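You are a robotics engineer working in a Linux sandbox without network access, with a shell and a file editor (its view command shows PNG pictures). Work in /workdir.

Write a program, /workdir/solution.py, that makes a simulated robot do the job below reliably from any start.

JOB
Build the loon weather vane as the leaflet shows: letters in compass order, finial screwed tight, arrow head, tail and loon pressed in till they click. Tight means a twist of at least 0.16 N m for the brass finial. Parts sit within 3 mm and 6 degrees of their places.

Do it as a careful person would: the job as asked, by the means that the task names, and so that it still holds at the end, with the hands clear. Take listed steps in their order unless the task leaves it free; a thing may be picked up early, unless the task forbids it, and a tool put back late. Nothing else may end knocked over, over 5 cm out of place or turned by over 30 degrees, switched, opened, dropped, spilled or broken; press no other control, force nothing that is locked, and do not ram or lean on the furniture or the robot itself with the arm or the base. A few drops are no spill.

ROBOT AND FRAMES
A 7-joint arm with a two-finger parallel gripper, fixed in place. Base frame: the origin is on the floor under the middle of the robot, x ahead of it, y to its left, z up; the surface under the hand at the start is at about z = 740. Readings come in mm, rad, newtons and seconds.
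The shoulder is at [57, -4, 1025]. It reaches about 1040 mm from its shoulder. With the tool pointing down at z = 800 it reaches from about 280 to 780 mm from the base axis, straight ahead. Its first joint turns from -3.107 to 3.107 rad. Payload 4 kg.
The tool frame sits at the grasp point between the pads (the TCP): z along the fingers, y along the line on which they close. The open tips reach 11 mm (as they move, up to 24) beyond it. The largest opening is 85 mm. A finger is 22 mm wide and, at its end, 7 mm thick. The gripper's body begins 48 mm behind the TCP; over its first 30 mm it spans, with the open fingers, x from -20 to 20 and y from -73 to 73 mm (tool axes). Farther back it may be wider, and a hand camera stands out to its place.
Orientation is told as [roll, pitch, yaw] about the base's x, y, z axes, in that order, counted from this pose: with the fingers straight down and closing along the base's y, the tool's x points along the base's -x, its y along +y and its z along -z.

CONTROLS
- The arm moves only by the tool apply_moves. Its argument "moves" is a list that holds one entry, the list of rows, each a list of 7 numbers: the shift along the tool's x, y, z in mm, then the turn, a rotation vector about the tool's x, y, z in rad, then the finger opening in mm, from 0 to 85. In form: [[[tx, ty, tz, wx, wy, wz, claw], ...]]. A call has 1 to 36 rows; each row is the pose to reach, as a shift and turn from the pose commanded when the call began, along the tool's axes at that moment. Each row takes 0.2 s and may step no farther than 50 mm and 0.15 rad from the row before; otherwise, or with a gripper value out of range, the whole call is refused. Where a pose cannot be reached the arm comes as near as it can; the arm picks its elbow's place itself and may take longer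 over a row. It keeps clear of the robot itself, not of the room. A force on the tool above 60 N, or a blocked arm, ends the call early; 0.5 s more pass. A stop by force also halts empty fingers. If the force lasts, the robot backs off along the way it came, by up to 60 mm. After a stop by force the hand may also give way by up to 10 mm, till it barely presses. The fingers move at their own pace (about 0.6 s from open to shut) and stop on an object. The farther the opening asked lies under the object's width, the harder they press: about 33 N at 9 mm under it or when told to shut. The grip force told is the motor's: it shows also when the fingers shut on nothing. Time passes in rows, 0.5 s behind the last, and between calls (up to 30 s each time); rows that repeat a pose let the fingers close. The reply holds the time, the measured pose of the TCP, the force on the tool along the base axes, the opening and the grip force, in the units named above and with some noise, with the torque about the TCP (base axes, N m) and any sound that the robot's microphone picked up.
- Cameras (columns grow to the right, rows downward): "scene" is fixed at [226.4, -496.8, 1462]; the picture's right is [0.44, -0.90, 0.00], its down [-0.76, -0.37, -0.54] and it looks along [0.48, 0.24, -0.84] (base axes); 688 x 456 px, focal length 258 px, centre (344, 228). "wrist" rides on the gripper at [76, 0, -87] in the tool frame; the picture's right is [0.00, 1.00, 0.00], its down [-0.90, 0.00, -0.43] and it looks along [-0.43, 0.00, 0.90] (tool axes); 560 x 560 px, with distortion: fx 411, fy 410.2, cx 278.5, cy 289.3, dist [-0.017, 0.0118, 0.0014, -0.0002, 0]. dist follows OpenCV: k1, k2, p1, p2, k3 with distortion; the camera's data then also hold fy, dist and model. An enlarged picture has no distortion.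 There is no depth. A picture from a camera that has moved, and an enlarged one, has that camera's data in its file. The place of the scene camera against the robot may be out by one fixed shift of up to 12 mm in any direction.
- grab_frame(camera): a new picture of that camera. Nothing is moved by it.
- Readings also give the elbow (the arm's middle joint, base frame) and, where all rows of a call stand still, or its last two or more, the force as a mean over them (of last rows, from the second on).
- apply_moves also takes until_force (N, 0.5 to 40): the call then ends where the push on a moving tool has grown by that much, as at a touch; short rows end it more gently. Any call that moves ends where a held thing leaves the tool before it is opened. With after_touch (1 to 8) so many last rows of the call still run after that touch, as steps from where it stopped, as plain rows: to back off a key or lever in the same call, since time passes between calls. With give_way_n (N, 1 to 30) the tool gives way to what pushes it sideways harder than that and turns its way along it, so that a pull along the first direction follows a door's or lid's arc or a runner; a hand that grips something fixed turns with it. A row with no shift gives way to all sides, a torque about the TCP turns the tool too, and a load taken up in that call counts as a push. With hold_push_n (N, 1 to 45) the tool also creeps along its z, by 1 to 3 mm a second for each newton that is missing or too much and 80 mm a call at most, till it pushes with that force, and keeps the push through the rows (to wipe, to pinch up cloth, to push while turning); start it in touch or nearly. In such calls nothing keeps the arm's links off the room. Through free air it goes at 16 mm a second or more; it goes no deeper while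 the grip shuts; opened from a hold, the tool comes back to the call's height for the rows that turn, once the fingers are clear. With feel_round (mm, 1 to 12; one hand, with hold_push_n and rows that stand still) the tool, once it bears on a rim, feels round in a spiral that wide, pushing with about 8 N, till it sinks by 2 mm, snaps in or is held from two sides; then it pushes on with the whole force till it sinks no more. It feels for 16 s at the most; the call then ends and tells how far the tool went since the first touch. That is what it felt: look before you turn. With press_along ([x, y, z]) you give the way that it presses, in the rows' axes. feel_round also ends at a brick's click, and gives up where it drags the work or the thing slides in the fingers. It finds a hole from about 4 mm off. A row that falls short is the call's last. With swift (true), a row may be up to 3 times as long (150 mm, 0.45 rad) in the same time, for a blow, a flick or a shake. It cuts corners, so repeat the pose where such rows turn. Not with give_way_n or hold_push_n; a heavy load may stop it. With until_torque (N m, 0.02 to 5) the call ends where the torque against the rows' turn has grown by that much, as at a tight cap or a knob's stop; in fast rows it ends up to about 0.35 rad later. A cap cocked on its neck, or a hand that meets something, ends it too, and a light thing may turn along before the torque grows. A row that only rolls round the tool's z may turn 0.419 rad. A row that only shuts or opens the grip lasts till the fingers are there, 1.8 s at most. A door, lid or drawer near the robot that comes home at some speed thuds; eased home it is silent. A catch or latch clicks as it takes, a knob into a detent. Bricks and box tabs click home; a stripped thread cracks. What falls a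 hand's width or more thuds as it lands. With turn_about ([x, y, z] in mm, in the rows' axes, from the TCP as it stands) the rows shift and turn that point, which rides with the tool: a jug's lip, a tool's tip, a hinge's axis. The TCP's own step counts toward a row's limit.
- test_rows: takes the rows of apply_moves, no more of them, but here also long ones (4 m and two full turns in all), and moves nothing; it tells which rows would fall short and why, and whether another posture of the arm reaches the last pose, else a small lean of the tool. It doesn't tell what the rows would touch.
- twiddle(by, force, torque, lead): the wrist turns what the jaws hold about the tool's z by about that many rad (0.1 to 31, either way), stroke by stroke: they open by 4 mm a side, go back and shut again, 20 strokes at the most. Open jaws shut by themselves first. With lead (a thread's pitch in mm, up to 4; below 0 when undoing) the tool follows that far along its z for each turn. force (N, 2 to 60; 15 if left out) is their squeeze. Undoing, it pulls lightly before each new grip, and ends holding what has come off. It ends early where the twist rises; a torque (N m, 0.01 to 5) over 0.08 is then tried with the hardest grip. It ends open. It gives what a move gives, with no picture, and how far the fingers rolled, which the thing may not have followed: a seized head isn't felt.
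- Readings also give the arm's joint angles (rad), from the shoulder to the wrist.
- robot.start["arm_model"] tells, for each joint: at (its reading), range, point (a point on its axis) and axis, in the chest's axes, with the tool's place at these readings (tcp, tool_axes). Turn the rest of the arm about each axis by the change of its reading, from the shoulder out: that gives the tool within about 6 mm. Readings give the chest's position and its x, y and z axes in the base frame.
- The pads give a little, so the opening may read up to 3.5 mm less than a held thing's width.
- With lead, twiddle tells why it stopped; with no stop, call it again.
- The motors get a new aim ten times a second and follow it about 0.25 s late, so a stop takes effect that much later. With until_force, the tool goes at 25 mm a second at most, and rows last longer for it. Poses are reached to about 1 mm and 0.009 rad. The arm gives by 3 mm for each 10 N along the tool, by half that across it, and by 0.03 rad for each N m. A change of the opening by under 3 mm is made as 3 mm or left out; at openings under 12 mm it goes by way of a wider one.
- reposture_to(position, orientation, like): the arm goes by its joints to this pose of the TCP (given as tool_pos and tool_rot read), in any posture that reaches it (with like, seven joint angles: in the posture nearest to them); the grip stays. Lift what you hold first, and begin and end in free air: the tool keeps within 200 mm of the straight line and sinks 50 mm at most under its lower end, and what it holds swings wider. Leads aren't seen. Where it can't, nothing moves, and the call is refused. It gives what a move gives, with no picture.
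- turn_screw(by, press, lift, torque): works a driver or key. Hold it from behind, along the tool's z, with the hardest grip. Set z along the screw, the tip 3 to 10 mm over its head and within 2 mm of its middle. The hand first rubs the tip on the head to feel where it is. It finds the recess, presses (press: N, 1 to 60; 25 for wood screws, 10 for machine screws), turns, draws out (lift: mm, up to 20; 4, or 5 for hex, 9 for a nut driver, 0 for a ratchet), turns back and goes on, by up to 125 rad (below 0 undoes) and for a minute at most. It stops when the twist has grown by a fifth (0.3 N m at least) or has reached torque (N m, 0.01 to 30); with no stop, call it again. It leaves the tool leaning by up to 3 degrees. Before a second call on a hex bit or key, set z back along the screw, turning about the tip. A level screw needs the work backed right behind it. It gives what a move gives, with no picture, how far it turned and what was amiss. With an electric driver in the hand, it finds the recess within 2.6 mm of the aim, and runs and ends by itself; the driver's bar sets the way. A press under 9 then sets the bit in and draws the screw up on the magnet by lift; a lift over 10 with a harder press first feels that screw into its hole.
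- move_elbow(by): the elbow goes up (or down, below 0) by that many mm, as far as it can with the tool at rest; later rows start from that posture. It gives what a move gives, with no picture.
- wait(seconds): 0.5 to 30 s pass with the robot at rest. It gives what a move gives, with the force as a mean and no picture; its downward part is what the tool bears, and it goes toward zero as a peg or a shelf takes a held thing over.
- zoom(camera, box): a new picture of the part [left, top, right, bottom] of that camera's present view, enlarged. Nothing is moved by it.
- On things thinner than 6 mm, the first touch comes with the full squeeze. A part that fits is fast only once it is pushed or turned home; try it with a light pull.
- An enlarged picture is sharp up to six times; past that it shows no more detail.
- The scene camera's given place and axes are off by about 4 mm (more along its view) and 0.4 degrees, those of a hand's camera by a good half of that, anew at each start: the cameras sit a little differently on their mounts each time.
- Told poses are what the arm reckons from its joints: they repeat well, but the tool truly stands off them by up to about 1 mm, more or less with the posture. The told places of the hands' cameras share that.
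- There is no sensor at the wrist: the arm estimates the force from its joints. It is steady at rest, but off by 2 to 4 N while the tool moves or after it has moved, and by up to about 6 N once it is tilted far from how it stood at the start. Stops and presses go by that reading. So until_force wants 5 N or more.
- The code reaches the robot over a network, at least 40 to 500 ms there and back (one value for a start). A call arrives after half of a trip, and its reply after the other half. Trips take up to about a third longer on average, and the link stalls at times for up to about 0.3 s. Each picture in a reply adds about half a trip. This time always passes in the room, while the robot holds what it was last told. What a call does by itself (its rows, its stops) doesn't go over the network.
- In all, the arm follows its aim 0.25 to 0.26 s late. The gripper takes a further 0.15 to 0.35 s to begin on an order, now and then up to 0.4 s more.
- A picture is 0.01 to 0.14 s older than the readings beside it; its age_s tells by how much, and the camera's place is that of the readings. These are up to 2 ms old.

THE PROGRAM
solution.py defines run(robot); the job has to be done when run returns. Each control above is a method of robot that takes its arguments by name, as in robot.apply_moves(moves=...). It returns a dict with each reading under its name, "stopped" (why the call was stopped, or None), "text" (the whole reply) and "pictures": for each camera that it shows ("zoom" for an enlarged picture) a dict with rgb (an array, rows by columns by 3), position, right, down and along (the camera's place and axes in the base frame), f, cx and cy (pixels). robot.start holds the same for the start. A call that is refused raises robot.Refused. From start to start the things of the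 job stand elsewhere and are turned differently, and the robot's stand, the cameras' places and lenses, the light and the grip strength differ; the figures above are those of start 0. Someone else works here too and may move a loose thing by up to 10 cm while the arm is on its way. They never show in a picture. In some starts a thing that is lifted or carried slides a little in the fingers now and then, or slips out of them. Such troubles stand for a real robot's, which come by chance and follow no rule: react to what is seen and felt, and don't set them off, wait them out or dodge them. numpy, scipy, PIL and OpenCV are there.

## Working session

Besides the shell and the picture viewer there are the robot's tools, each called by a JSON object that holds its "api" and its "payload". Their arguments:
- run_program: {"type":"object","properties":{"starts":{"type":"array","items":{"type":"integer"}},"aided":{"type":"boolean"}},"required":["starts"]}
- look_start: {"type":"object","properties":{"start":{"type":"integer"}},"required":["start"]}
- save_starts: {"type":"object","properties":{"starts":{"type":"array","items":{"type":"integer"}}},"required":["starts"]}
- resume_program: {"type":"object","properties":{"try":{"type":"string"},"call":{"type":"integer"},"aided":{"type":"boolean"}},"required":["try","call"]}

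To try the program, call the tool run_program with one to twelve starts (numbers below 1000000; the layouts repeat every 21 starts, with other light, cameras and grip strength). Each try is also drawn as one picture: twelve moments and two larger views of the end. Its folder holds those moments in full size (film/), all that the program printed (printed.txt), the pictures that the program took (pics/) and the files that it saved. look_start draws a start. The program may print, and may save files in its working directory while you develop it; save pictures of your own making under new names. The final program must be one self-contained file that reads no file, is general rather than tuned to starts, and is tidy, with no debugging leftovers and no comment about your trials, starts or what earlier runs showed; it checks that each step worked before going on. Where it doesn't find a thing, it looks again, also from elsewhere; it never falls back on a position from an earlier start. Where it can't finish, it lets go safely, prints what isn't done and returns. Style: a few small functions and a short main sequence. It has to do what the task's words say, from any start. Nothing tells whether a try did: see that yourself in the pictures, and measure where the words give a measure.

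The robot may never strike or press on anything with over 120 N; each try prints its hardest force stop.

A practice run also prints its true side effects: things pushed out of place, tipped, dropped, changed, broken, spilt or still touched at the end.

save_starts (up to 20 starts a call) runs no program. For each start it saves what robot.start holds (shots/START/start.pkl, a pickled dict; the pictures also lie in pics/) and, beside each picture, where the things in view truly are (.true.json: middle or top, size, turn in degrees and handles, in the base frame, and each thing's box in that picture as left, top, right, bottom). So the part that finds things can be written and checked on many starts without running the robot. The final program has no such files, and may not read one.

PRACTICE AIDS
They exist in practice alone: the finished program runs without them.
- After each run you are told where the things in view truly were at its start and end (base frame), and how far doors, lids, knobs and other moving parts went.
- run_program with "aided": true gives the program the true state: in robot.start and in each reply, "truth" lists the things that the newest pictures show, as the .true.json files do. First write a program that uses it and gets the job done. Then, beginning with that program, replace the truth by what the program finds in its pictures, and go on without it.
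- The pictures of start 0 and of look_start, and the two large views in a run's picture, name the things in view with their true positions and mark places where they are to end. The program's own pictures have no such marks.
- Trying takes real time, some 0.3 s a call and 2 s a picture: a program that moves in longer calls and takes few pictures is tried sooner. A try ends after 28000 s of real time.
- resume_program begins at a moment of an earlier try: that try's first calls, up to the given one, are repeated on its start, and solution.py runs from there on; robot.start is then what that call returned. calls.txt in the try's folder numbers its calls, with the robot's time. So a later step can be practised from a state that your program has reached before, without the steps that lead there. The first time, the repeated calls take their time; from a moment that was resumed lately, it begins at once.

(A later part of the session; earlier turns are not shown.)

```bash
cd /workdir; cat src/d_hand.py src/e_plan.py src/f_arm.py
```

```text
# ---------------------------------------------------------------- the robot's build

SHOULDER = np.array([60.0, 0.0, 1025.0])
UPPER_ARM, FOREARM, WRIST = 420.8, 314.3, 309.5
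EASY_REACH, FULL_REACH = 728.0, 733.5
JOINT_RANGES = np.array([(-2.9, 2.9), (-0.6, 2.1), (0.1, 2.48), (-2.7, 2.7), (0.3, 2.0), (-2.95, 2.95)])
WIDEST, CAMERA_TILT = 85.0, 0.446


def aimed(heading, lean):
    """The tool with its camera towards heading and its fingers leaning that way from straight down."""
    return turn("z", heading) @ turn("y", -lean) @ turn("x", PI)


def azimuth(point):
    return np.arctan2(point[1] - SHOULDER[1], point[0] - SHOULDER[0])


def joints_for(pose):
    """The angles of all joints but the third, which stays at zero so that the elbow is up."""
    wrist = apply(pose, (0, 0, -WRIST)) - SHOULDER
    bend = np.arccos(np.clip((wrist @ wrist - UPPER_ARM ** 2 - FOREARM ** 2) / (2 * UPPER_ARM * FOREARM), -1, 1))
    swing = np.arctan2(wrist[1], wrist[0])
    slope = np.arctan2(np.hypot(*wrist[:2]), wrist[2])
    slope -= np.arctan2(FOREARM * np.sin(bend), UPPER_ARM + FOREARM * np.cos(bend))
    rest = turn("y", -slope - bend) @ turn("z", -swing) @ pose @ turn("z", PI)
    return np.array([swing, slope, bend, -np.arctan2(rest[1, 2], rest[0, 2]), np.arccos(np.clip(rest[2, 2], -1, 1)),
                     -np.arctan2(rest[2, 1], -rest[2, 0])])


def links_at(joints):
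    """The poses of the elbow, the wrist and the tool."""
    elbow = shift(*SHOULDER) @ turn("z", joints[0]) @ turn("y", joints[1]) @ shift(z=UPPER_ARM)
    wrist = elbow @ turn("y", joints[2]) @ shift(z=FOREARM)
    return elbow, wrist, wrist @ turn("z", -joints[3]) @ turn("y", joints[4]) @ turn("z", PI - joints[5]) @ shift(z=WRIST)


def leeway(pose):
    """How far the joints stay from the ends of their ranges; below zero where the pose is out of reach."""
    joints, slack = joints_for(pose), FULL_REACH - np.linalg.norm(apply(pose, (0, 0, -WRIST)) - SHOULDER)
    return min(*joints - JOINT_RANGES[:, 0], *JOINT_RANGES[:, 1] - joints, slack / 60)


def tip_at(opening):
    """How far the fingertips, which swing on links, reach beyond the tool's origin."""
    return np.sqrt(57.5 ** 2 - (opening / 2 - 6) ** 2) - 33.5


class Bodies:
    """Convex bodies, each given by points on it."""

    def __init__(self, groups):
        hulls = [ConvexHull(points) for points in groups]
        planes = [np.unique(hull.equations.round(4), axis=0) for hull in hulls]
        self.groups, self.planes = groups, np.concatenate(planes).astype(np.float32)
        self.splits = np.cumsum([len(p) for p in planes[:-1]])
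        self.triangles = np.concatenate([hull.points[hull.simplices] for hull in hulls])
        self.corners = np.concatenate([hull.points[hull.vertices] for hull in hulls])

    def distances(self, points, most):
        near = np.all((points > self.corners.min(0) - most) & (points < self.corners.max(0) + most), axis=1)
        heights = self.planes[:, :3] @ points[near].T.astype(np.float32) + self.planes[:, 3:]
        distances = np.full(len(points), most)
        distances[near] = np.min([body.max(0) for body in np.split(heights, self.splits)], axis=0, initial=most)
        return distances


def corners_of(xs, ys, zs):
    return np.array(list(itertools.product(xs, ys, zs)), float)


@functools.lru_cache(maxsize=None)
def fingers_at(opening, shut=None):
    """The fingers at this opening, with the room that their pads sweep in closing to shut."""
    y, tip = opening / 2, tip_at(opening)
    pad = [corners_of((-x, x), (gap / 2, gap / 2 + 7.5), (tip_at(gap) - 37.5, tip_at(gap) - back))
           for gap in (opening, shut or opening) for x, back in ((11, 2.8), (8.2, 0))]
    finger = [np.concatenate(pad),
              corners_of((-8, 8), (y + 6, y + 13), (tip - 40, tip - 8)),
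              np.r_[corners_of((-14, 14), (y + 1, y + 14), (tip - 39,)), corners_of((-14, 14), (y + 32,), (tip - 48,)),
                    corners_of((-20, 20), (7, 20), (-80,)), corners_of((-14, 14), (69,), (tip - 82, tip - 106))]]
    return Bodies(finger + [points * (1, -1, 1) for points in finger])


@functools.lru_cache(maxsize=None)
def hand_at(opening, shut=None):
    palm = np.r_[corners_of((-20, 20), (-20, 20), (-48,)), lathe([(40, -95), (40, -140)], 8).reshape(-1, 3)]
    camera = apply(shift(76, 0, -87) @ turn("y", -CAMERA_TILT), corners_of((-15, 15), (-15, 15), (-32, 1)))
    fittings = [corners_of((0, 72), (-8, 8), (-126, -102)), corners_of((-60, 0), (-18, 18), (-130, -80)),
                corners_of((0, 76), (-47, 47), (-175, -138))]
    wrist = lathe([(49, -135), (49, -360)], 8).reshape(-1, 3)
    return Bodies(fingers_at(opening, shut).groups + fittings + [palm, camera, wrist])


def finger_pads(opening):
    """The two pads, each a rubber face on a metal plate, for finding the camera's place on the hand."""
    arc, tip = np.linspace(0, PI / 2, 6), tip_at(opening)
    side = np.r_[[(11, tip - 37.5)], np.c_[6.2 + 4.8 * np.cos(arc), tip - 4.8 + 4.8 * np.sin(arc)]]
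    return Shape([plate(np.r_[side, side[::-1] * (-1, 1)], thickness) + (0, way * (opening / 2 + y), 0)
                  for way in (-1, 1) for thickness, y in ((1.5, 0.75), (5, 4))])


# ---------------------------------------------------------------- choosing grasps and routes

FINGER_ROOM, RELEASE_ROOM, STANDOFF, LIFT, RETREAT = 14, 8, 75, 35, 40


def solids(things, without=None):
    """The shape and pose of each thing on the table."""
    return [(SHAPES[name.split(":")[0]], pose) for name, pose in things.items() if name not in (without, "table")]


class Obstacles:
    """The things that have been seen, the table's top, and the wall and fence beyond the table's edges."""

    def __init__(self, things, without=None, least_gap=1.0):
        clouds = [np.full((1, 3), 1e4)] + [apply(pose, shape.points) for shape, pose in solids(things, without)]
        self.points, self.firsts = np.concatenate(clouds), np.cumsum([0] + [len(cloud) for cloud in clouds[:-1]])
        self.to_table, self.least_gap = inverse(things["table"]), least_gap

    def room_gaps(self, tool, bodies):
        """How near the bodies come to the wall, the fence and the table's top."""
        corners = apply(self.to_table @ tool, bodies.corners)
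        return np.r_[np.array(TABLE_SIZE) / 2 - corners[:, :2].max(0), corners[:, 2].min()]

    def gaps(self, tool, bodies, most=30.0):
        """How near the bodies and the forearm come to each obstacle; the last is the table's top."""
        distances = bodies.distances(apply(inverse(tool), self.points), most)
        along = apply(inverse(links_at(joints_for(tool))[1]), self.points)
        along[:, 2] -= np.clip(along[:, 2], -FOREARM, 0)
        distances = np.minimum(distances, np.sqrt(np.einsum("ij,ij->i", along, along)) - 55)
        return np.r_[np.minimum.reduceat(distances, self.firsts), self.room_gaps(tool, bodies)]

    def strain(self, tools, bodies):
        """A cost for the arm's posture at these poses; infinite where one is out of reach or outside the room."""
        if self.room_gaps(tools[0], bodies).min() < self.least_gap + 0.4 or leeway(tools[0]) <= 0:
            return np.inf
        spare = min(leeway(tool) for tool in tools)
        return max(1 - spare / 0.4, 0) ** 2 + 2 * max(1 - spare / 0.12, 0) if spare > 0 else np.inf

    def crowding(self, tools, bodies):
        """A cost for how near to things these poses are; infinite where one touches something."""
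        gaps = np.inf
        for tool in tools:
            gaps = np.minimum(gaps, self.gaps(tool, bodies))
            if gaps.min() < self.least_gap:
                return np.inf
        return np.sum(np.maximum(1 - gaps[:-1] / 25, 0) ** 3)

    def easiest(self, options, bodies, limit=np.inf):
        """The cost and the choice of the easiest option; each is a choice, its own cost and the poses it needs."""
        best = limit, None
        options = [(cost + self.strain(tools, bodies), choice, tools) for choice, cost, tools in options]
        for cost, choice, tools in sorted(options, key=lambda option: option[0]):
            if cost < best[0]:
                best = min(best, (cost + self.crowding(tools, bodies), choice), key=lambda option: option[0])
        return best


@dataclass
class Pinch:
    """Where the pads may take a part: the hand comes from these headings, best with this lean and depth of grip."""
    width: int
    point: tuple
    headings: tuple
    lean: float = 0.0
    depth: float = 17.0
    cost: float = 0.0
    slant: float = 0.0
    corners: tuple = (0,)


@dataclass
class Grasp:
    tool: np.ndarray
    width: int
    cost: float


FACES, EDGES, CORNERS = (0, PI), (PI / 2, -PI / 2), (-8, 0, 8)


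def by_edges(width, x, z, slant=0.0, cost=3.0):
    """A pinch across a flat part's outline, for which a corner of the pads will do."""
    return Pinch(width, (x, 0, z), EDGES, 0.6, 6, cost, slant, CORNERS)


def calipers(name):
    """Pinches between opposite points of a flat part's outline, for getting it out of a tight spot."""
    points, pinches = np.unique(SHAPES[name].points[:, ::2].round(), axis=0), []
    for slant in np.arange(2, 11) * PI / 12:
        way, across = np.array([np.cos(slant), -np.sin(slant)]), np.array([np.sin(slant), np.cos(slant)])
        along = points @ way
        pairs = itertools.product(points[along < along.min() + 1.5], points[along > along.max() - 1.5])
        a, b = min(pairs, key=lambda pair: abs((pair[1] - pair[0]) @ across))
        if abs((b - a) @ across) < 8 and np.ptp(along) < 77:
            pinches.append(by_edges(round(np.ptp(along)), *(a + b) / 2, slant, 5))
    return pinches


def askew(z, depth, widths):
    """Pinches of a lying round part that close more and more along its axis; widths are given by slant."""
    return [Pinch(width, (0, 0, z), EDGES, 1.2, depth, 3, slant) for slant, width in widths.items()]


PINCHES = {
    "large ball": [Pinch(53, (0, 0, 25.5), (0,), 0.7, 11), *askew(25.5, 11, {0.5: 53, 1.05: 59, PI / 2: 51})],
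    "cross": [Pinch(10, (x, 0, 12), FACES, 0, 10, x / 80) for x in (30, 48, 66)],
    **{name: [Pinch(8, (0, 0, 28), FACES), by_edges(width, 0, z), by_edges(12, 0, -9, 0, 5), *calipers(name)]
       for name, width, z in (("N", 34, 36), ("E", 34, 43), ("S", 34, 43), ("W", 46, 44))},
    "small ball": [Pinch(37, (0, 0, 17.5), (0,), 0.5, 11), *askew(17.5, 11, {0.5: 37, 1.05: 42, PI / 2: 35})],
    "sleeve": [Pinch(20, (0, 0, 26), (0,), 0.4), Pinch(20, (0, 0, 26), (0,), 0.7, 10, 1.5, 0, CORNERS),
               by_edges(41, 0, 20.5, PI / 2)],
    "shaft": [*(Pinch(8, (x, 0, 11), FACES, 0, 8.5) for x in (-29, 29)),
              Pinch(24, (0, 0, 23), tuple(np.arange(8) * PI / 4), 0, 6, 2.5, 0, CORNERS),
              *(by_edges(10, x, 10, PI / 2) for x in (-29, 29))],
    "ring": [Pinch(22, (0, 0, 7), (0,), 0, 5.5), Pinch(22, (0, 0, 4.5), (0,), 0.6, 5, 2, 0, CORNERS)],
    "finial": [Pinch(27, (0, 0, 21), (0,)), *askew(23, 11, {PI / 2: 46})],
    "tail": [Pinch(8, (-26, 0, 3), FACES, 0, 17), Pinch(10, (0, 0, 6), FACES, 0, 4.5, 2),
             by_edges(75, -28.5, 9), *calipers("tail")],
    "loon": [Pinch(12, (0, 0, 20), FACES, 0, 11), by_edges(74, -9, 14), by_edges(19, -22, 17, PI / 2), *calipers("loon")],
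    "head": [Pinch(8, (26, 0, -2), FACES, 0, 14), Pinch(10, (0, 0, 6), FACES, 0, 4.5, 2),
             by_edges(65, 23, 1.5, 0.245), *calipers("head")],
}


@functools.lru_cache(maxsize=None)
def grasps_of(name):
    """The grasps that leave the hand clear of the part itself, the best first."""
    grasps, leans = [], np.arange(-23, 25) * PI / 24
    for pinch in PINCHES[name]:
        hand = hand_at(min(pinch.width + RELEASE_ROOM, WIDEST))
        for heading, lean, corner, share in itertools.product(pinch.headings, leans, pinch.corners, (1, 0.85, 0.7, 0.5)):
            tool = shift(*pinch.point) @ turn("y", pinch.slant) @ aimed(heading, lean)
            tool = tool @ shift(corner, 0, share * pinch.depth - tip_at(pinch.width))
            cost = pinch.cost + 0.5 * abs(lean - pinch.lean) + np.clip(-lean, 0, 1) + 1.2 * (1 - share)
            if hand.distances(apply(inverse(tool), SHAPES[name].points), 5.0).min() > 0:
                grasps.append(Grasp(tool, pinch.width, cost))
    return sorted(grasps, key=lambda grasp: grasp.cost)


def shun(name, failed):
    """Makes the grasps that are much like one that has failed less welcome."""
    for grasp in grasps_of(name):
        grasp.cost += 1.0 * (grasp.width == failed.width and angle_between(grasp.tool, failed.tool) < 0.1)
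    grasps_of(name).sort(key=lambda grasp: grasp.cost)


def backed_off(tool, distance):
    return tool @ shift(z=-distance)


def handy(poses, grasp):
    """The poses, each with its tool and a cost, in which the fingers come from above and close about level."""
    tools = np.reshape(poses, (-1, 4, 4)) @ grasp.tool
    return [(poses[k], tools[k], 3 * abs(tools[k, 2, 1]))
            for k in np.flatnonzero((tools[:, 2, 2] < 0.15) & (np.abs(tools[:, 2, 1]) < 0.55))]


def picking(obstacles, poses, grasp, limit=np.inf):
    """The cost of taking a part with this grasp, and the best of its alike poses to take it by."""
    options = [(pose, cost, [tool, backed_off(tool, 30), backed_off(tool, STANDOFF), shift(z=LIFT) @ tool])
               for pose, tool, cost in handy(poses, grasp)]
    return obstacles.easiest(options, hand_at(min(grasp.width + FINGER_ROOM, WIDEST), grasp.width), limit)


def placing(obstacles, seats, grasp, rise, limit=np.inf):
    """The cost of lowering a part by rise with this grasp and letting go, and the best of the seats for it."""
    options = [(seat, cost, [shift(z=z) @ tool for z in np.linspace(0, rise, 2 + int(rise / 35))]
                + [backed_off(tool, RETREAT / 2), backed_off(tool, RETREAT)]) for seat, tool, cost in handy(seats, grasp)]
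    return obstacles.easiest(options, hand_at(min(grasp.width + RELEASE_ROOM, WIDEST), grasp.width), limit)


@dataclass
class Move:
    """How a part is taken from the pose in which it lies and brought to one of the seats."""
    cost: float
    grasp: Grasp
    pose: np.ndarray
    seats: list


def lying_alike(name, pose):
    """The poses in which the part looks the same, also end for end."""
    poses = turned_alike(name, pose)
    if name in ROUND and name != "finial" and not upright(pose):
        poses += turned_alike(name, pose @ shift(z=2 * SHAPES[name].middle[2]) @ turn("x", PI))
    return poses


def choose_move(things, name, seats, rise, grasps=None):
    """The easiest move that lowers the part by rise onto one of the seats, if there is any."""
    obstacles, poses, best = Obstacles(things, name), lying_alike(name, things[name]), None
    for grasp in grasps or grasps_of(name):
        limit = (best.cost if best else np.inf) - grasp.cost
        if limit <= 0:
            break
        taking, pose = picking(obstacles, poses, grasp, limit) if handy(seats, grasp) else (np.inf, None)
        if pose is not None:
            setting, seat = placing(obstacles, seats, grasp, rise, limit - taking)
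            if seat is not None:
                best = Move(grasp.cost + taking + setting, grasp, pose, seats)
    return best


def free_places(things, name):
    """The places on the table that are in easy reach and farthest from all things."""
    points = Obstacles(things, name).points
    needed = np.linalg.norm(SHAPES[name].corners[:, :2], axis=1).max() + 15
    spots = grid_on(things["table"], *np.array(TABLE_SIZE) / 2 - np.maximum((80, 130), 0.8 * needed), 20).reshape(-1, 3)
    room = cKDTree(points[:, :2]).query(spots[:, :2])[0]
    merit = np.minimum(room, needed + 80) - 0.25 * np.abs(np.linalg.norm((spots - SHOULDER)[:, :2], axis=1) - 560)
    places = []
    for spot in spots[room > needed][np.argsort(-merit[room > needed])]:
        if len(places) < 3 and all(np.linalg.norm(spot - place) > 150 for place in places):
            places.append(spot)
    return places


def standing_stops(things, name, places):
    """The poses in which a part can be left upright: well into a stand where it has room, else at the places."""
    if name not in STANDS:
        return [shift(*place) @ turn("z", k * PI / 6) for place in places for k in range(max(12 // TURNS.get(name, 1), 1))]
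    others = Obstacles({key: pose for key, pose in things.items() if ":" not in key}, name).points
    stops = [pose @ shift(z=5) @ turn("z", yaw) for key, pose in things.items() if key.startswith(STANDS[name])
             for yaw in (0, PI)]
    return [stop for stop in stops if Bodies([apply(stop, SHAPES[name].corners)]).distances(others, 9.0).min() > 4]


def choose_detour(things, name, goes_on):
    """A move that stands the part up so that goes_on(things) holds, or else lays it down so that this can follow."""
    obstacles, poses = Obstacles(things, name), lying_alike(name, things[name])
    grasps = [grasp for grasp in grasps_of(name) if picking(obstacles, poses, grasp)[1] is not None]
    places = free_places(things, name)
    standing = (stop for stop in standing_stops(things, name, places) if goes_on({**things, name: stop}))
    standing = list(itertools.islice(standing, 6))
    for stop in standing if grasps else ():
        move = choose_move(things, name, turned_alike(name, stop), 25, grasps)
        if move:
            return move
    as_it_lies = shift(*-middle_of(name, things[name])[:2]) @ things[name]
    as_it_lies = shift(z=-apply(as_it_lies, SHAPES[name].corners)[:, 2].min()) @ as_it_lies
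    standing = [seat for stop in standing for seat in turned_alike(name, stop)]
    for place, k in itertools.product(places if grasps else (), (0, 6, 3, 9, 1, 7, 4, 10, 2, 8, 5, 11)):
        stop = shift(*place) @ turn("z", k * PI / 6) @ as_it_lies
        later, move = {**things, name: stop}, choose_move(things, name, lying_alike(name, stop), 25, grasps)
        if move and (standing and choose_move(later, name, standing, 25) or goes_on(later)):
            return move
    raise Setback(f"the {name} lies where no grasp leads on")


def between(start, goal, step=45.0, angle=0.14):
    """The poses of a straight move, without its start."""
    change = untwist(inverse(start) @ goal)
    count = int(max(np.linalg.norm(change[:3]) / step, np.linalg.norm(change[3:]) / angle)) + 1
    return [start @ twist(change * k / count) for k in range(1, count + 1)]


def raised(tool, height):
    """The pose lifted to this height, then drawn in and tilted as far as the reach and the joints demand."""
    tool = shift(z=max(height - tool[2, 3], 0)) @ tool
    wrist = apply(tool, (0, 0, -WRIST)) - SHOULDER
    excess = np.hypot(*wrist[:2]) - np.sqrt(EASY_REACH ** 2 - wrist[2] ** 2)
    joints = joints_for(shift(*-max(excess, 0) * unit(wrist[:2])) @ tool)
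    return links_at(np.clip(joints, *JOINT_RANGES.T))[2]


def climb(tool, height):
    return [raised(tool, z) for z in np.linspace(tool[2, 3], height, 2 + int(abs(height - tool[2, 3]) / 35))[1:]
            if z > tool[2, 3]]


def sweep(start, goal):
    """The poses of a move in which all joints turn evenly, with both ends."""
    first, last = joints_for(start), joints_for(goal)
    for count in itertools.count(int(np.abs(last - first).max() / 0.14) + 2):
        tools = [links_at(joints)[2] for joints in np.linspace(first, last, count)]
        if all(len(between(a, b)) == 1 for a, b in zip(tools, tools[1:])):
            return tools


def shortfall(obstacles, bodies, tools, wanted):
    """How much nearer than wanted the bodies come to anything on their way; near things, the steps are short."""
    gaps = [obstacles.gaps(tool, bodies) for tool in tools]
    for k in range(1, len(tools)):
        if min(*gaps[k - 1][:-3], *gaps[k][:-3]) < 28:
            gaps += [obstacles.gaps(tool, bodies) for tool in between(tools[k - 1], tools[k], 7, 0.04)[:-1]]
    return np.max(wanted - gaps)


def way_out(obstacles, bodies, tool, wanted):
    """The shortest retreat, along the fingers or level, after which the way up is clear; it begins at the tool."""
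    ways, retreats = [-tool[:3, 2]] + [turn("z", k * PI / 4)[:3, 0] for k in range(8)], []
    for steps, way in [(0, UP), *itertools.product((2, 4, 6, 9), ways)]:
        retreat = [shift(*20 * step * way) @ tool for step in range(steps + 1)]
        if steps == 0 or leeway(retreat[-1]) > 0:
            retreats.append((shortfall(obstacles, bodies, retreat + climb(retreat[-1], TABLE_TOP + 330), wanted), retreat))
            if retreats[-1][0] <= 0:
                break
    return min(retreats, key=lambda retreat: retreat[0])[1]


def find_route(obstacles, bodies, start, goal):
    """The lowest way out, up, across and down that keeps clear of everything, or else the clearest one."""
    wanted = np.minimum(np.minimum(obstacles.gaps(start, bodies), obstacles.gaps(goal, bodies)) - 1, 25)
    if np.linalg.norm(start[:3, 3] - goal[:3, 3]) < 120 and shortfall(obstacles, bodies, sweep(start, goal), wanted) <= 0:
        return sweep(start, goal)[1:]
    ends, routes = [way_out(obstacles, bodies, tool, np.minimum(wanted, 8)) for tool in (start, goal)], []
    roomy = np.r_[np.full(len(wanted) - 3, 25), wanted[-3:]]
    for height in TABLE_TOP + np.arange(6, 13) * 35:
        up, down = [end + climb(end[-1], height) for end in ends]
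        across = sweep(up[-1], down[-1])
        routes.append((shortfall(obstacles, bodies, across, roomy), up[:-1] + across + down[-2::-1]))
        if routes[-1][0] <= 0:
            break
    for _, route in sorted(routes, key=lambda route: route[0]):
        if shortfall(obstacles, bodies, route, np.minimum(wanted, 3)) <= 0:
            return route[1:] or route
    raise Setback("no clear way for the arm")
# ---------------------------------------------------------------- the robot

def camera_of(picture):
    pose = shift(*picture["position"])
    pose[:3, :3] = Rotation.from_matrix(np.array([picture[k] for k in ("right", "down", "along")]).T).as_matrix()
    return pose


class Arm:
    """The robot, with what it knows of the things around it and of the part in its fingers."""

    def __init__(self, robot):
        self.robot, self.reading, self.opening, self.sounds = robot, robot.start, WIDEST, ""
        self.lens = robot.start["pictures"]["wrist"]
        self.mount = inverse(self.tool) @ camera_of(self.lens)
        self.things, self.lost, self.fallen, self.built, self.north = {}, {}, set(), [], None
        self.held, self.grasp, self.in_hand, self.tracing = None, None, None, None

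    @property
    def tool(self):
        pose = shift(*self.reading["tool_pos"])
        pose[:3, :3] = Rotation.from_euler("xyz", self.reading["tool_rot"]).as_matrix()
        return pose @ turn("y", PI)

    @property
    def width(self):
        return self.reading["grip_width"]

    def note(self, name, pose):
        """Takes in a thing's new pose; what is built on it moves along."""
        for part in self.built:
            if name in (HOSTS[part], "mast"):
                self.things[part] = pose @ inverse(self.things[name]) @ self.things[part]
        self.things[name] = pose

    def find(self, name, pose):
        """Takes in where a lost thing is, and with a part that stands in a holder, where that is."""
        del self.lost[name]
        self.note(name, pose)
        if in_stand(name, pose):
            self.things[f"{STANDS[name]}:{name}"] = shift(*pose[:3, 3]) @ turn("z", yaw_of(pose))

    def lose(self, name, fallen=False):
        """Notes that a thing has to be looked for, and where it was last."""
        self.lost[name] = middle_of(name, self.things[name] if name == "mast" else self.things.pop(name))
        if fallen:
            self.fallen.add(name)

    def command(self, control, **arguments):
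        """Gives a command; tells whether it ran to its end."""
        self.reading = getattr(self.robot, control)(**arguments)
        self.sounds += self.reading.get("heard") or ""
        if self.held:
            self.things[self.held] = self.tool @ self.in_hand
            if self.width < 3:
                name, self.held = self.held, None
                self.lose(name, fallen=True)
                raise Setback(f"the {name} slipped out of the fingers")
        return not self.reading["stopped"]

    def follow(self, tools, **options):
        """Moves through these poses and comes to rest; tells whether the last was reached without a stop."""
        tools = [step for a, b in zip([self.tool] + tools, tools) for step in between(a, b, 48, 0.145)] + tools[-1:] * 3
        for first in range(0, len(tools), 36):
            start, part = tools[first - 1] if first else self.tool, tools[first:first + 36]
            rows = [[*untwist(inverse(start) @ tool), self.opening] for tool in part]
            if not self.command("apply_moves", moves=[np.array(rows).tolist()], **options):
                self.command("wait", seconds=0.6)
                return False
            if np.linalg.norm(self.tool[:3, 3] - part[-1][:3, 3]) > 12 or angle_between(self.tool, part[-1]) > 0.08:
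                return False
        return True

    def slide(self, goal, step=45.0, **options):
        return self.follow(between(self.tool, goal, step), **options)

    def settle(self, goal, tolerance=0.5):
        """Goes to a nearby pose and creeps up on what friction leaves of the way."""
        for share in (1, 0.7, 0.6, 0.5):
            error = untwist(inverse(self.tool) @ goal)
            if np.linalg.norm(error[:3]) < tolerance and np.linalg.norm(error[3:]) < 0.01:
                return
            self.slide(self.tool @ twist(share * error), 20)

    def bodies(self):
        hand = hand_at(round(self.width))
        return Bodies(hand.groups + [apply(self.in_hand, SHAPES[self.held].points)]) if self.held else hand

    def travel(self, goal):
        if self.twisted():
            self.rise()
        if not self.follow(find_route(Obstacles(self.things, self.held), self.bodies(), self.tool, goal)):
            raise Setback("the arm stopped on its way")
        self.raise_elbow()

    def twisted(self):
        """Tells whether the arm has drifted far from the posture that the plans assume."""
        return np.abs(self.reading["joint angles"] - np.insert(joints_for(self.tool), 2, 0.0)).max() > 1.3

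    def raise_elbow(self):
        if np.linalg.norm(self.reading["elbow"] - links_at(joints_for(self.tool))[0][:3, 3]) > 80:
            self.command("move_elbow", by=200)
            self.command("wait", seconds=0.5)

    def rise(self):
        """Goes up into free air and there takes the posture that the plans assume."""
        obstacles, bodies = Obstacles(self.things, self.held), self.bodies()
        way = way_out(obstacles, bodies, self.tool, np.minimum(obstacles.gaps(self.tool, bodies) - 1, 8))
        self.follow(way + climb(way[-1], TABLE_TOP + 420))
        self.raise_elbow()
        if self.twisted() and self.tool[2, 3] > TABLE_TOP + 340:
            goal = raised(self.tool, TABLE_TOP + 420)
            angles = Rotation.from_matrix((goal @ turn("y", PI))[:3, :3]).as_euler("xyz")
            self.command("reposture_to", position=goal[:3, 3].tolist(), orientation=angles.tolist(),
                         like=np.insert(joints_for(goal), 2, 0.0).tolist())

    def grip(self, opening):
        self.opening = min(opening, WIDEST)
        self.command("apply_moves", moves=[[[0, 0, 0, 0, 0, 0, self.opening]] * 2])

    def expected_view(self, tool):
        """The hand's camera with the tool at this pose, for planning what to look at."""
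        return View(self.lens["rgb"], tool @ self.mount, self.lens["f"], (self.lens["cx"], self.lens["cy"]))

    def zoom(self, box):
        picture = self.robot.zoom(camera="wrist", box=box.tolist())["pictures"]["zoom"]
        return View(picture["rgb"], self.tool @ self.mount, picture["f"], (picture["cx"] - 0.5, picture["cy"] - 0.5))

    def look(self, point, size, name=None):
        """An enlarged picture of size mm around a point, which knows what may hide the thing of this name."""
        whole = self.expected_view(self.tool)
        side = len(whole.rgb)
        half = np.clip(whole.scale(point) * size / 2, side / 12, side / 2)
        middle = np.clip(whole.project(point), half, side - half)
        view = self.zoom(np.clip(np.r_[middle - half, middle + half], 0, side))
        if name:
            view.focus, view.depth = point, size
            view.screens = np.concatenate([self.screens(name), self.hand_screens(self.tool, name != self.held)])
        return view

    def screens(self, without):
        """The triangles of all things but one, and but the one in the hand."""
        others = {name: pose for name, pose in self.things.items() if name != self.held}
        return np.concatenate([np.empty((0, 3, 3))] + [apply(pose, shape.triangles) for shape, pose in solids(others, without)])

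    def hand_screens(self, tool, with_part=True):
        part = [apply(self.in_hand, SHAPES[self.held].triangles)] if self.held and with_part else []
        return apply(tool, np.concatenate([fingers_at(round(self.width)).triangles] + part))

    def calibrate(self):
        """Finds the camera's true place on the hand from its view of the open pads."""
        tool, pads = self.tool, finger_pads(self.width)
        views = [self.look(apply(tool, (3, y, -3)), 55) for y in (-45, 45)]
        pose, share = fit(pads, tool, views, (5, 5, 5, 0, 0, 0), tool)
        for _ in range(2):
            pose, share = fine_fit(pads, pose, views, np.array([3, 3, 3, 0.01, 0.01, 0.01]), tool)
        if share > 0.7:
            self.mount = inverse(pose) @ tool @ self.mount
        return share > 0.7
```

```bash
cd /workdir; cat src/g_find.py
```

```text
# ---------------------------------------------------------------- finding things

def table_colours(view):
    """Where the picture shows the table's light wood and where the blue strips on its ends."""
    hue, saturation, value = cv2.split(cv2.cvtColor(cv2.blur(view.rgb, (3, 3)) / np.float32(255), cv2.COLOR_RGB2HSV))
    wood = (hue > 28) & (hue < 60) & (saturation > 0.18)
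    wood &= value > 0.55 * np.percentile(value * wood, 98)
    return np.dstack([wood, (hue > 190) & (hue < 235) & (saturation > 0.18)]).astype(np.float32)


def find_table(views):
    """The pose of the table's top: x points away from the robot, y to the end that stands at the wall."""
    cell, half = 10, np.array(TABLE_SIZE) / 2
    x, y = np.abs(grid_on(np.eye(4), *(half // cell * cell + 50), cell)[..., :2]).transpose(2, 0, 1)
    top = (x < half[0]) & (y < half[1])
    strips = top & (y > half[1] - 44)
    pattern = np.dstack([np.where(top & ~strips, 1, -2), np.where(strips, 5, -1)]).astype(np.float32)
    ground = grid_on(shift(z=TABLE_TOP), 1500, 1500, cell)
    seen = sum(view.shows(ground)[..., None] * (sample(table_colours(view), view.project(ground)) - np.float32([0.3, 0.1]))
               for view in views)
    trials = []
    for yaw in np.radians(np.arange(-60, 61, 1.0)):
        grid = grid_on(turn("z", yaw) @ shift(700, 0, TABLE_TOP), 700, 1200, cell)
        scores = cv2.matchTemplate(sample(seen, (grid[..., 1::-1] + 1500) / cell), pattern, cv2.TM_CCORR)
        middle = np.unravel_index(scores.argmax(), scores.shape) + np.array(x.shape) // 2
        trials.append((scores.max(), shift(*grid[tuple(middle)]) @ turn("z", yaw)))
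    return max(trials, key=lambda trial: trial[0])[1]


def ramp(values, zero, one):
    return np.clip((values - zero) / (one - zero), 0, 1)


def cover(groups, size):
    """A mask of the convex hulls of these groups of pixels."""
    mask = np.zeros(size, np.uint8)
    for group in filter(len, groups):
        corners = np.clip(group.reshape(-1, 2) * 16, -1e7, 1e7).astype(np.int32)
        cv2.fillConvexPoly(mask, cv2.convexHull(corners), 1, shift=4)
    return mask


class Overview:
    """The table's part of a view, sorted into materials by how its colours differ from the wood's."""

    def __init__(self, view, table):
        self.view, self.size = view, view.rgb.shape[:2]
        self.open, between_strips = self.area(table, 20), self.area(table, 70)
        self.open[self.behind(view.screens)] = 0
        tone = np.log(cv2.GaussianBlur(view.rgb.astype(np.float32), (0, 0), 1) + 8)
        tone = np.dstack([tone[..., 0] - tone[..., 1], tone[..., 2] - tone[..., 1], tone[..., 1]])
        wood, strips = cv2.split(table_colours(view))
        self.wood = np.mean(wood * self.open)
        red, blue, light = cv2.split(tone - (np.median(tone[wood * self.open > 0], axis=0) if self.wood else 0))
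        grey = ramp(blue, 0.08, 0.18) * ramp(red, 0.12, 0.04)
        grey *= np.maximum(between_strips, 1 - cv2.dilate(strips, np.ones((7, 7))))
        redness = ramp(red + 0.55 * blue, -0.03, 0.05)
        self.glare = ramp(light, 0.08, 0.16) * ramp(blue, 0.0, 0.06)
        self.materials = {"iron": grey * ramp(light, -0.2, -0.4), "white": grey * ramp(light, -0.45, -0.25),
                          "copper": ramp(red, 0.14, 0.28) * redness, "brass": ramp(blue, -0.2, -0.4) * (1 - redness)}

    def area(self, table, end_margin):
        spots = grid_on(table, TABLE_SIZE[0] / 2, TABLE_SIZE[1] / 2 - end_margin, 4)
        return cover([self.view.project(spots[self.view.shows(spots, -30)])], self.size).astype(np.float32)

    def behind(self, triangles):
        return cv2.dilate(cover(self.view.project(triangles), self.size), np.ones((9, 9))) > 0

    def blank(self, name, pose):
        """Leaves a known thing out; of the mast, on whose plate a part may lie, only its own colours."""
        for mask in (self.materials["iron"], self.glare) if name == "mast" else (self.open,):
            mask[self.behind(apply(pose, SHAPES[name].triangles))] = 0

    def seen(self, material, points):
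        """For each point, how much it looks like the material and whether it is in sight."""
        pixels = self.view.project(points)
        sight = sample(self.open * (1 - self.glare * (material != "white")), pixels) * self.view.shows(points, 0)
        return np.dstack([sample(self.materials[material], pixels) * sight, sight]).astype(np.float32)


MATERIALS = {"iron": ("mast", "cross", "shaft", "loon"), "copper": ("large ball", "small ball", "tail", "head"),
             "brass": ("finial", "sleeve", *"NESW"), "white": ("leaflet", "ring")}
MATERIAL_OF = {name: material for material, names in MATERIALS.items() for name in names}


class Silhouette:
    """The pieces of a part that have its material, lying on the table in one of the ways it can."""

    def __init__(self, name, rest):
        pieces = SHAPES[name].pieces[:2 if name == "mast" else None]
        if name == "ring":
            pieces = [np.roll(pieces[0], k, axis=1)[:, :5] for k in range(0, 32, 4)]
        pieces = [apply(rest, piece).reshape(-1, 3) for piece in pieces]
        corners = np.concatenate(pieces)
        self.middle = (corners.min(0) + corners.max(0)) / 2
        self.pieces, self.rest = [piece - self.middle for piece in pieces], shift(*-self.middle) @ rest
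        self.radius = np.linalg.norm(corners - self.middle, axis=1).max()
        self.material, self.cell = MATERIAL_OF[name], max(1.4, self.radius / 42)
        self.half = int(1.25 * self.radius / self.cell) + 4
        period = 2 * PI / (TURNS.get(name, 1) if upright(rest) else 1)
        self.yaws = np.arange(0, period - 0.01, 0.27 if self.radius < 50 else 0.15)
        if name in ("shaft", "leaflet"):
            self.yaws = np.arange(0, period, 0.08) if name == "shaft" else np.arange(-5, 6) * 0.06

    def mask(self, eye, yaw):
        """The shadow that it casts on the level of its middle when lit from eye, which is told from there."""
        pieces = [apply(turn("z", yaw), piece) for piece in self.pieces]
        flat = [eye + (piece - eye) * eye[2] / np.maximum(eye[2] - piece[:, 2:], 20) for piece in pieces]
        side = 2 * self.half + 1
        mask = cover([3 * (piece[:, 1::-1] / self.cell + self.half) + 1 for piece in flat], (3 * side, 3 * side))
        return cv2.resize(mask.astype(np.float32), (side, side), interpolation=cv2.INTER_AREA)

    def spots(self, overviews, table):
        """The places where most of its material shows."""
        grid = grid_on(table @ shift(z=self.middle[2]), *np.array(TABLE_SIZE) / 2, 4)
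        seen = sum(overview.seen(self.material, grid) for overview in overviews)
        likeness = seen[..., 0] / np.maximum(seen[..., 1], 1)
        blur = 0.1 * self.cell * np.sqrt(self.mask(np.array([0, 300, 600]), 0).sum())
        amount = cv2.GaussianBlur(likeness, (0, 0), blur) - cv2.GaussianBlur(likeness, (0, 0), 2.2 * blur)
        peaks = (amount == cv2.dilate(amount, np.ones((9, 9)))) & (amount > 0.005)
        return grid[peaks][np.argsort(-amount[peaks])[:16]]

    def match(self, overviews, spot):
        """Its overlap with its material in the pictures where that is largest near spot, and that pose."""
        steps = int(0.7 * self.radius / self.cell)
        grid = grid_on(shift(*spot), *[(self.half + steps) * self.cell] * 2, self.cell)
        sights = {}
        for overview in overviews:
            if overview.view.shows(grid[::8, ::8]).any():
                eye = tuple(overview.view.eye - spot)
                sights[eye] = sights.get(eye, 0) + overview.seen(self.material, grid)
        size = [fft.next_fast_len(len(grid), True)] * 2
        sights = {eye: fft.rfft2(seen.transpose(2, 0, 1), size) for eye, seen in sights.items()}
        best = 0.0, shift(*spot) @ self.rest
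        for yaw in self.yaws if sights else ():
            common, total = 0, 0
            for eye, (likeness, sight) in sights.items():
                mask = self.mask(np.array(eye), yaw)
                inside, halo = fft.rfft2(np.stack([mask, cv2.dilate(mask, np.ones((7, 7))) - mask]), size).conj()
                common, total = common + likeness * inside, total + sight * inside + likeness * halo
            common, total = fft.irfft2(np.stack([common, total]), size)[:, :2 * steps + 1, :2 * steps + 1]
            overlap = common / (total + 0.25 * mask.sum())
            if overlap.max() > best[0]:
                offset = (np.array(np.unravel_index(overlap.argmax(), overlap.shape)) - steps) * self.cell
                best = overlap.max(), shift(*spot) @ shift(*offset) @ turn("z", yaw) @ self.rest
        return best


def matches(overviews, table, name, rests):
    """The likely poses of a part, each with a score from its colour and its edges."""
    shape, rough, found = SHAPES[name], [], []
    for rest in rests:
        silhouette = Silhouette(name, rest)
        rough += [silhouette.match(overviews, spot) for spot in silhouette.spots(overviews, table)]
    rough.sort(key=lambda match: -match[0])
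    for overlap, pose in [match for match in rough[:8] if match[0] > max(0.15, 0.6 * rough[0][0])]:
        views = [overview.view for overview in overviews if overview.view.shows(apply(pose, shape.points), 10).any()]
        for yaw in (0,) if name in (*TURNS, "leaflet") and upright(pose) else (0, PI):
            turned = nudged(pose, shift(*apply(pose, shape.middle)), (0, 0, 0, 0, 0, yaw))
            reach = 30 if name == "leaflet" else 7
            turned, share = fit(shape, turned, views, (reach, reach, 0, 0, 0, 0.13 if shape.radius < 100 else 0.06), tries=1)
            found.append((overlap * share, name, turned))
    return found


def lying(name, tilt):
    """The part tilted like this and resting on the table."""
    return shift(z=-apply(tilt, SHAPES[name].corners)[:, 2].min()) @ tilt


def on_edges(name):
    """The ways in which a flat part can stand on a side of its outline without tipping."""
    hull, middle = ConvexHull(SHAPES[name].corners[:, ::2].round(1)), SHAPES[name].points[:, ::2].mean(0)
    sides = zip(hull.equations, hull.points[hull.simplices])
    return [lying(name, turn("y", np.arctan2(x, -z))) for (x, z, _), (a, b) in sides
            if np.linalg.norm(b - a) > 15 and (middle - a) @ (b - a) > 0 > (middle - b) @ (b - a)]


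def rests(name, fallen):
    """The ways in which a thing is laid out, and those in which it may lie after a fall."""
    on_side = [lying(name, turn("x", way * PI / 2)) for way in (1, -1)]
    if name in STANDS:
        sag = shift(z=0.4) @ turn("y", 0.045) if name == "head" else np.eye(4)
        return [shift(z=stand_height(name)) @ sag] + (on_side + on_edges(name)) * fallen
    if name == "finial":
        return on_side[:1] + [np.eye(4)] * fallen
    return [np.eye(4)] + on_side[:{"ring": 0, "cross": 0, "shaft": 2}.get(name, 1)] * fallen


def best_of(found, least):
    """The best poses such that no two things share a name or a place."""
    poses = {}
    for score, name, pose in sorted(found, key=lambda match: -match[0]):
        apart = all(np.linalg.norm(middle_of(name, pose) - middle_of(*other)) > 24 for other in poses.items())
        if score > least and apart and name not in poses:
            poses[name] = pose
    return poses


def lookout(point):
    """A pose high up from which the hand's camera looks out at this point of the table."""
    reach = np.linalg.norm((point - SHOULDER)[:2])
    radius = np.clip(reach - 200, 380, 520)
    lean = CAMERA_TILT + np.arctan2(reach - radius + 15, 560)
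    return shift(*SHOULDER[:2], TABLE_TOP + 450) @ turn("z", azimuth(point)) @ shift(radius) @ aimed(0, lean)


def viewing(arm, point, heading, slant, distance):
    """The tool's pose in which the camera looks at a point, slanting from straight down towards heading."""
    tool = aimed(heading, CAMERA_TILT + slant)
    return shift(*point - apply(tool @ arm.mount, (0, 0, distance))) @ tool


def scan_from(arm, tool):
    """Goes to a lookout and takes enlarged pictures of all that it shows of the table."""
    arm.travel(tool)
    whole, views = arm.expected_view(arm.tool), []
    pixels = whole.project(grid_on(arm.things["table"], *np.array(TABLE_SIZE) / 2 + 40, 20))
    for corner in itertools.product(range(3), repeat=2):
        tile = len(whole.rgb) / 3 * np.r_[corner, np.add(corner, 1)]
        if np.all((pixels > tile[:2]) & (pixels < tile[2:]), axis=-1).sum() > 20:
            views.append(arm.zoom(tile))
            views[-1].screens = arm.hand_screens(arm.tool)
    return views


def searching(arm):
    """Yields lookouts, each showing most of what has been seen least, first near where the lost things were."""
    table, screens, options = arm.things["table"], arm.screens(None), []
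    cells = grid_on(table @ shift(z=10), *np.array(TABLE_SIZE) / 2 - 15, 30).reshape(-1, 3)
    wanted = 0.003 + sum(np.exp(-np.linalg.norm((cells - place)[:, :2], axis=1) / 90) for place in arm.lost.values())
    for spot, heading, slant in itertools.product(grid_on(table, 240, 480, 160).reshape(-1, 3), range(6), (-0.4, 0.15, 0.55)):
        tool = viewing(arm, spot, azimuth(spot) + heading * PI / 3, slant, 520)
        if Obstacles({"table": table}).strain([tool], arm.bodies()) < 0.2:
            view = arm.expected_view(tool)
            shown = view.shows(cells, 25) & (np.linalg.norm(cells - view.eye, axis=1) < 680)
            shown[shown] = ~hidden(view, cells[shown], np.concatenate([screens, arm.hand_screens(tool)]))
            options.append((tool, view.eye, shown))
    while options:
        tool, eye, shown = max(options, key=lambda option: wanted @ option[2])
        wanted = np.where(shown, 0.25, 1) * wanted
        options = [option for option in options if np.linalg.norm(option[1] - eye) > 130]
        yield tool


def side_view(arm, name, elsewhere=False):
    """The easiest pose from which the camera has a clear, slanting view of a part."""
    pose, options = arm.things[name], []
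    middle, points, screens = middle_of(name, pose), apply(pose, SHAPES[name].points[::7]), arm.screens(name)
    joints, eye = joints_for(arm.tool), arm.expected_view(arm.tool).eye
    for heading, slant in itertools.product(np.arange(18) * PI / 9, (-0.95, -0.75, -0.45, 0.4, 0.6, 0.8)):
        tool = viewing(arm, middle, heading, slant, 280)
        view = arm.expected_view(tool)
        if leeway(tool) > 0 and np.linalg.norm(view.eye - eye) > 150 * elsewhere:
            blocked = hidden(view, points, np.concatenate([screens, arm.hand_screens(tool)])).mean()
            sight = unit(view.eye - middle) @ pose[:3, :3]
            facing = np.hypot(*sight[:2]) if name in TURNS else abs(sight[1])
            options.append((tool, 4 * (blocked + 1 - facing) + 0.15 * np.abs(joints_for(tool) - joints).max(), [tool]))
    tool = Obstacles(arm.things, arm.held).easiest(options, arm.bodies())[1]
    if tool is None:
        raise Setback(f"found no view of the {name}")
    return tool


def fit_to_all(name, pose, views, spread, frame=None):
    """Fits a part to several views; each scores it apart, as they don't quite agree on its place."""
    pose, share = fit(SHAPES[name], pose, views, spread, frame, 3)
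    if len(views) > 1:
        share = np.mean([fit(SHAPES[name], pose, [view], (2.5, 2.5, 0, 0, 0, 0), tries=1)[1] for view in views])
    return share, name, pose


def look_closer(arm, name, poses, lost):
    """Scores the likely poses of a part, and of the lost letters that it might be, by pictures from the side."""
    middle, views, found = middle_of(name, poses[0]), [], []
    for look in range(1 + (name in arm.fallen)):
        arm.travel(side_view(arm, name, elsewhere=look > 0))
        views.append(arm.look(middle, 2 * SHAPES[name].radius + 35, name))
    names = [other for other in "NESW" if other in lost] if name in "NESW" and upright(poses[0]) else [name]
    for other, pose, yaw in itertools.product(names, poses, (0, PI)):
        pose = nudged(pose, shift(*middle_of(name, pose)), (0, 0, 0, 0, 0, yaw))
        frame = shift(*middle_of(name, pose)) @ turn("z", yaw_of(pose))
        found.append(fit_to_all(other, pose, views, (8, 8, 0, 0, 0, 0.13), frame))
    found.sort(key=lambda match: -match[0])
    for _, other, pose in found[:4] if name in arm.fallen and found[0][0] < 0.66 else ():
        share, other, pose = fit_to_all(other, shift(z=6) @ pose, views, (6, 6, 9, 0.38, 0.38, 0.13))
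        found.append((share - 0.06, other, pose))
    return found


def find_parts(overviews, table, wanted, least):
    """The likely poses, best first, of things that are given with the ways they may rest.

    Each find is blanked out, which uncovers the less plain ones.
    """
    poses, new = {}, True
    while new:
        found = [match for name in wanted if name not in poses for match in matches(overviews, table, name, wanted[name])]
        new = best_of(found, max([least] + [0.45 * match[0] for match in found]))
        for name, best in new.items():
            poses[name] = [best]
            for _, other, pose in sorted(found, key=lambda match: -match[0]):
                if other == name and np.linalg.norm(middle_of(name, pose) - middle_of(name, best)) < 24:
                    poses[name] += [pose] * all(np.abs(pose[2, :3] - known[2, :3]).max() > 0.1 for known in poses[name])
            for overview in overviews:
                overview.blank(name, best)
    return poses


def find_lost(arm, views):
    """Finds what these pictures show of the lost things, and looks closer where a pose doesn't show from afar."""
    table, lost = arm.things["table"], set(arm.lost)
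    overviews = [overview for overview in (Overview(view, table) for view in views) if overview.wood > 0.03]
    for name, overview in itertools.product(arm.things.keys() & SHAPES.keys() - lost - {arm.held}, overviews):
        overview.blank(name, arm.things[name])
    furniture = {"leaflet": [turn("z", yaw_of(table) - PI / 2)], "mast": [np.eye(4)]}
    for name, poses in find_parts(overviews, table, {name: furniture[name] for name in furniture if name in lost}, 0.04).items():
        known = arm.things.get(name, np.eye(4))
        arm.find(name, min(turned_alike(name, poses[0]), key=lambda pose: angle_between(pose, known)))
    finds = find_parts(overviews, table, {name: rests(name, name in arm.fallen) for name in ORDER if name in lost}, 0.12)
    arm.things.update({name: poses[0] for name, poses in finds.items()})
    unsure = [name for name in finds if name in (*arm.fallen, *STANDS, "shaft", "finial")]
    try:
        found = [match for name in sorted(unsure, key=lambda name: azimuth(arm.things[name][:3, 3]))
                 for match in look_closer(arm, name, finds[name], lost)]
    finally:
        sure = {name: pose for name, pose in ((name, arm.things.pop(name)) for name in finds) if name not in unsure}
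    for name, pose in {**sure, **best_of(found, 0.47)}.items():
        backwards = name == "W" and upright(pose) and pose[:3, 0] @ table[:3, 1] > 0
        arm.find(name, pose @ turn("z", PI * backwards))


def survey(arm):
    """Finds the table, the leaflet, the mast and the parts from four lookouts along the table."""
    table = arm.things["table"]
    places = [apply(table, (-110, y, 0)) for y in (-450, -150, 150, 450)]
    places.sort(key=lambda place: -place[1] * apply(inverse(table), arm.tool[:3, 3])[1])
    views = [view for place in places for view in scan_from(arm, lookout(place))]
    arm.things["table"] = find_table(views)
    find_lost(arm, views)


def search(arm):
    """Looks for the lost things from one place after another; what doesn't show up may have fallen over."""
    if not arm.held:
        arm.grip(WIDEST)
    lookouts = searching(arm)
    for _ in range(5):
        find_lost(arm, [view for tool in itertools.islice(lookouts, 2) for view in scan_from(arm, tool)])
        arm.fallen.update(arm.lost)
        if not arm.lost:
            return
    raise Setback("can't find the " + " and the ".join(arm.lost))
```

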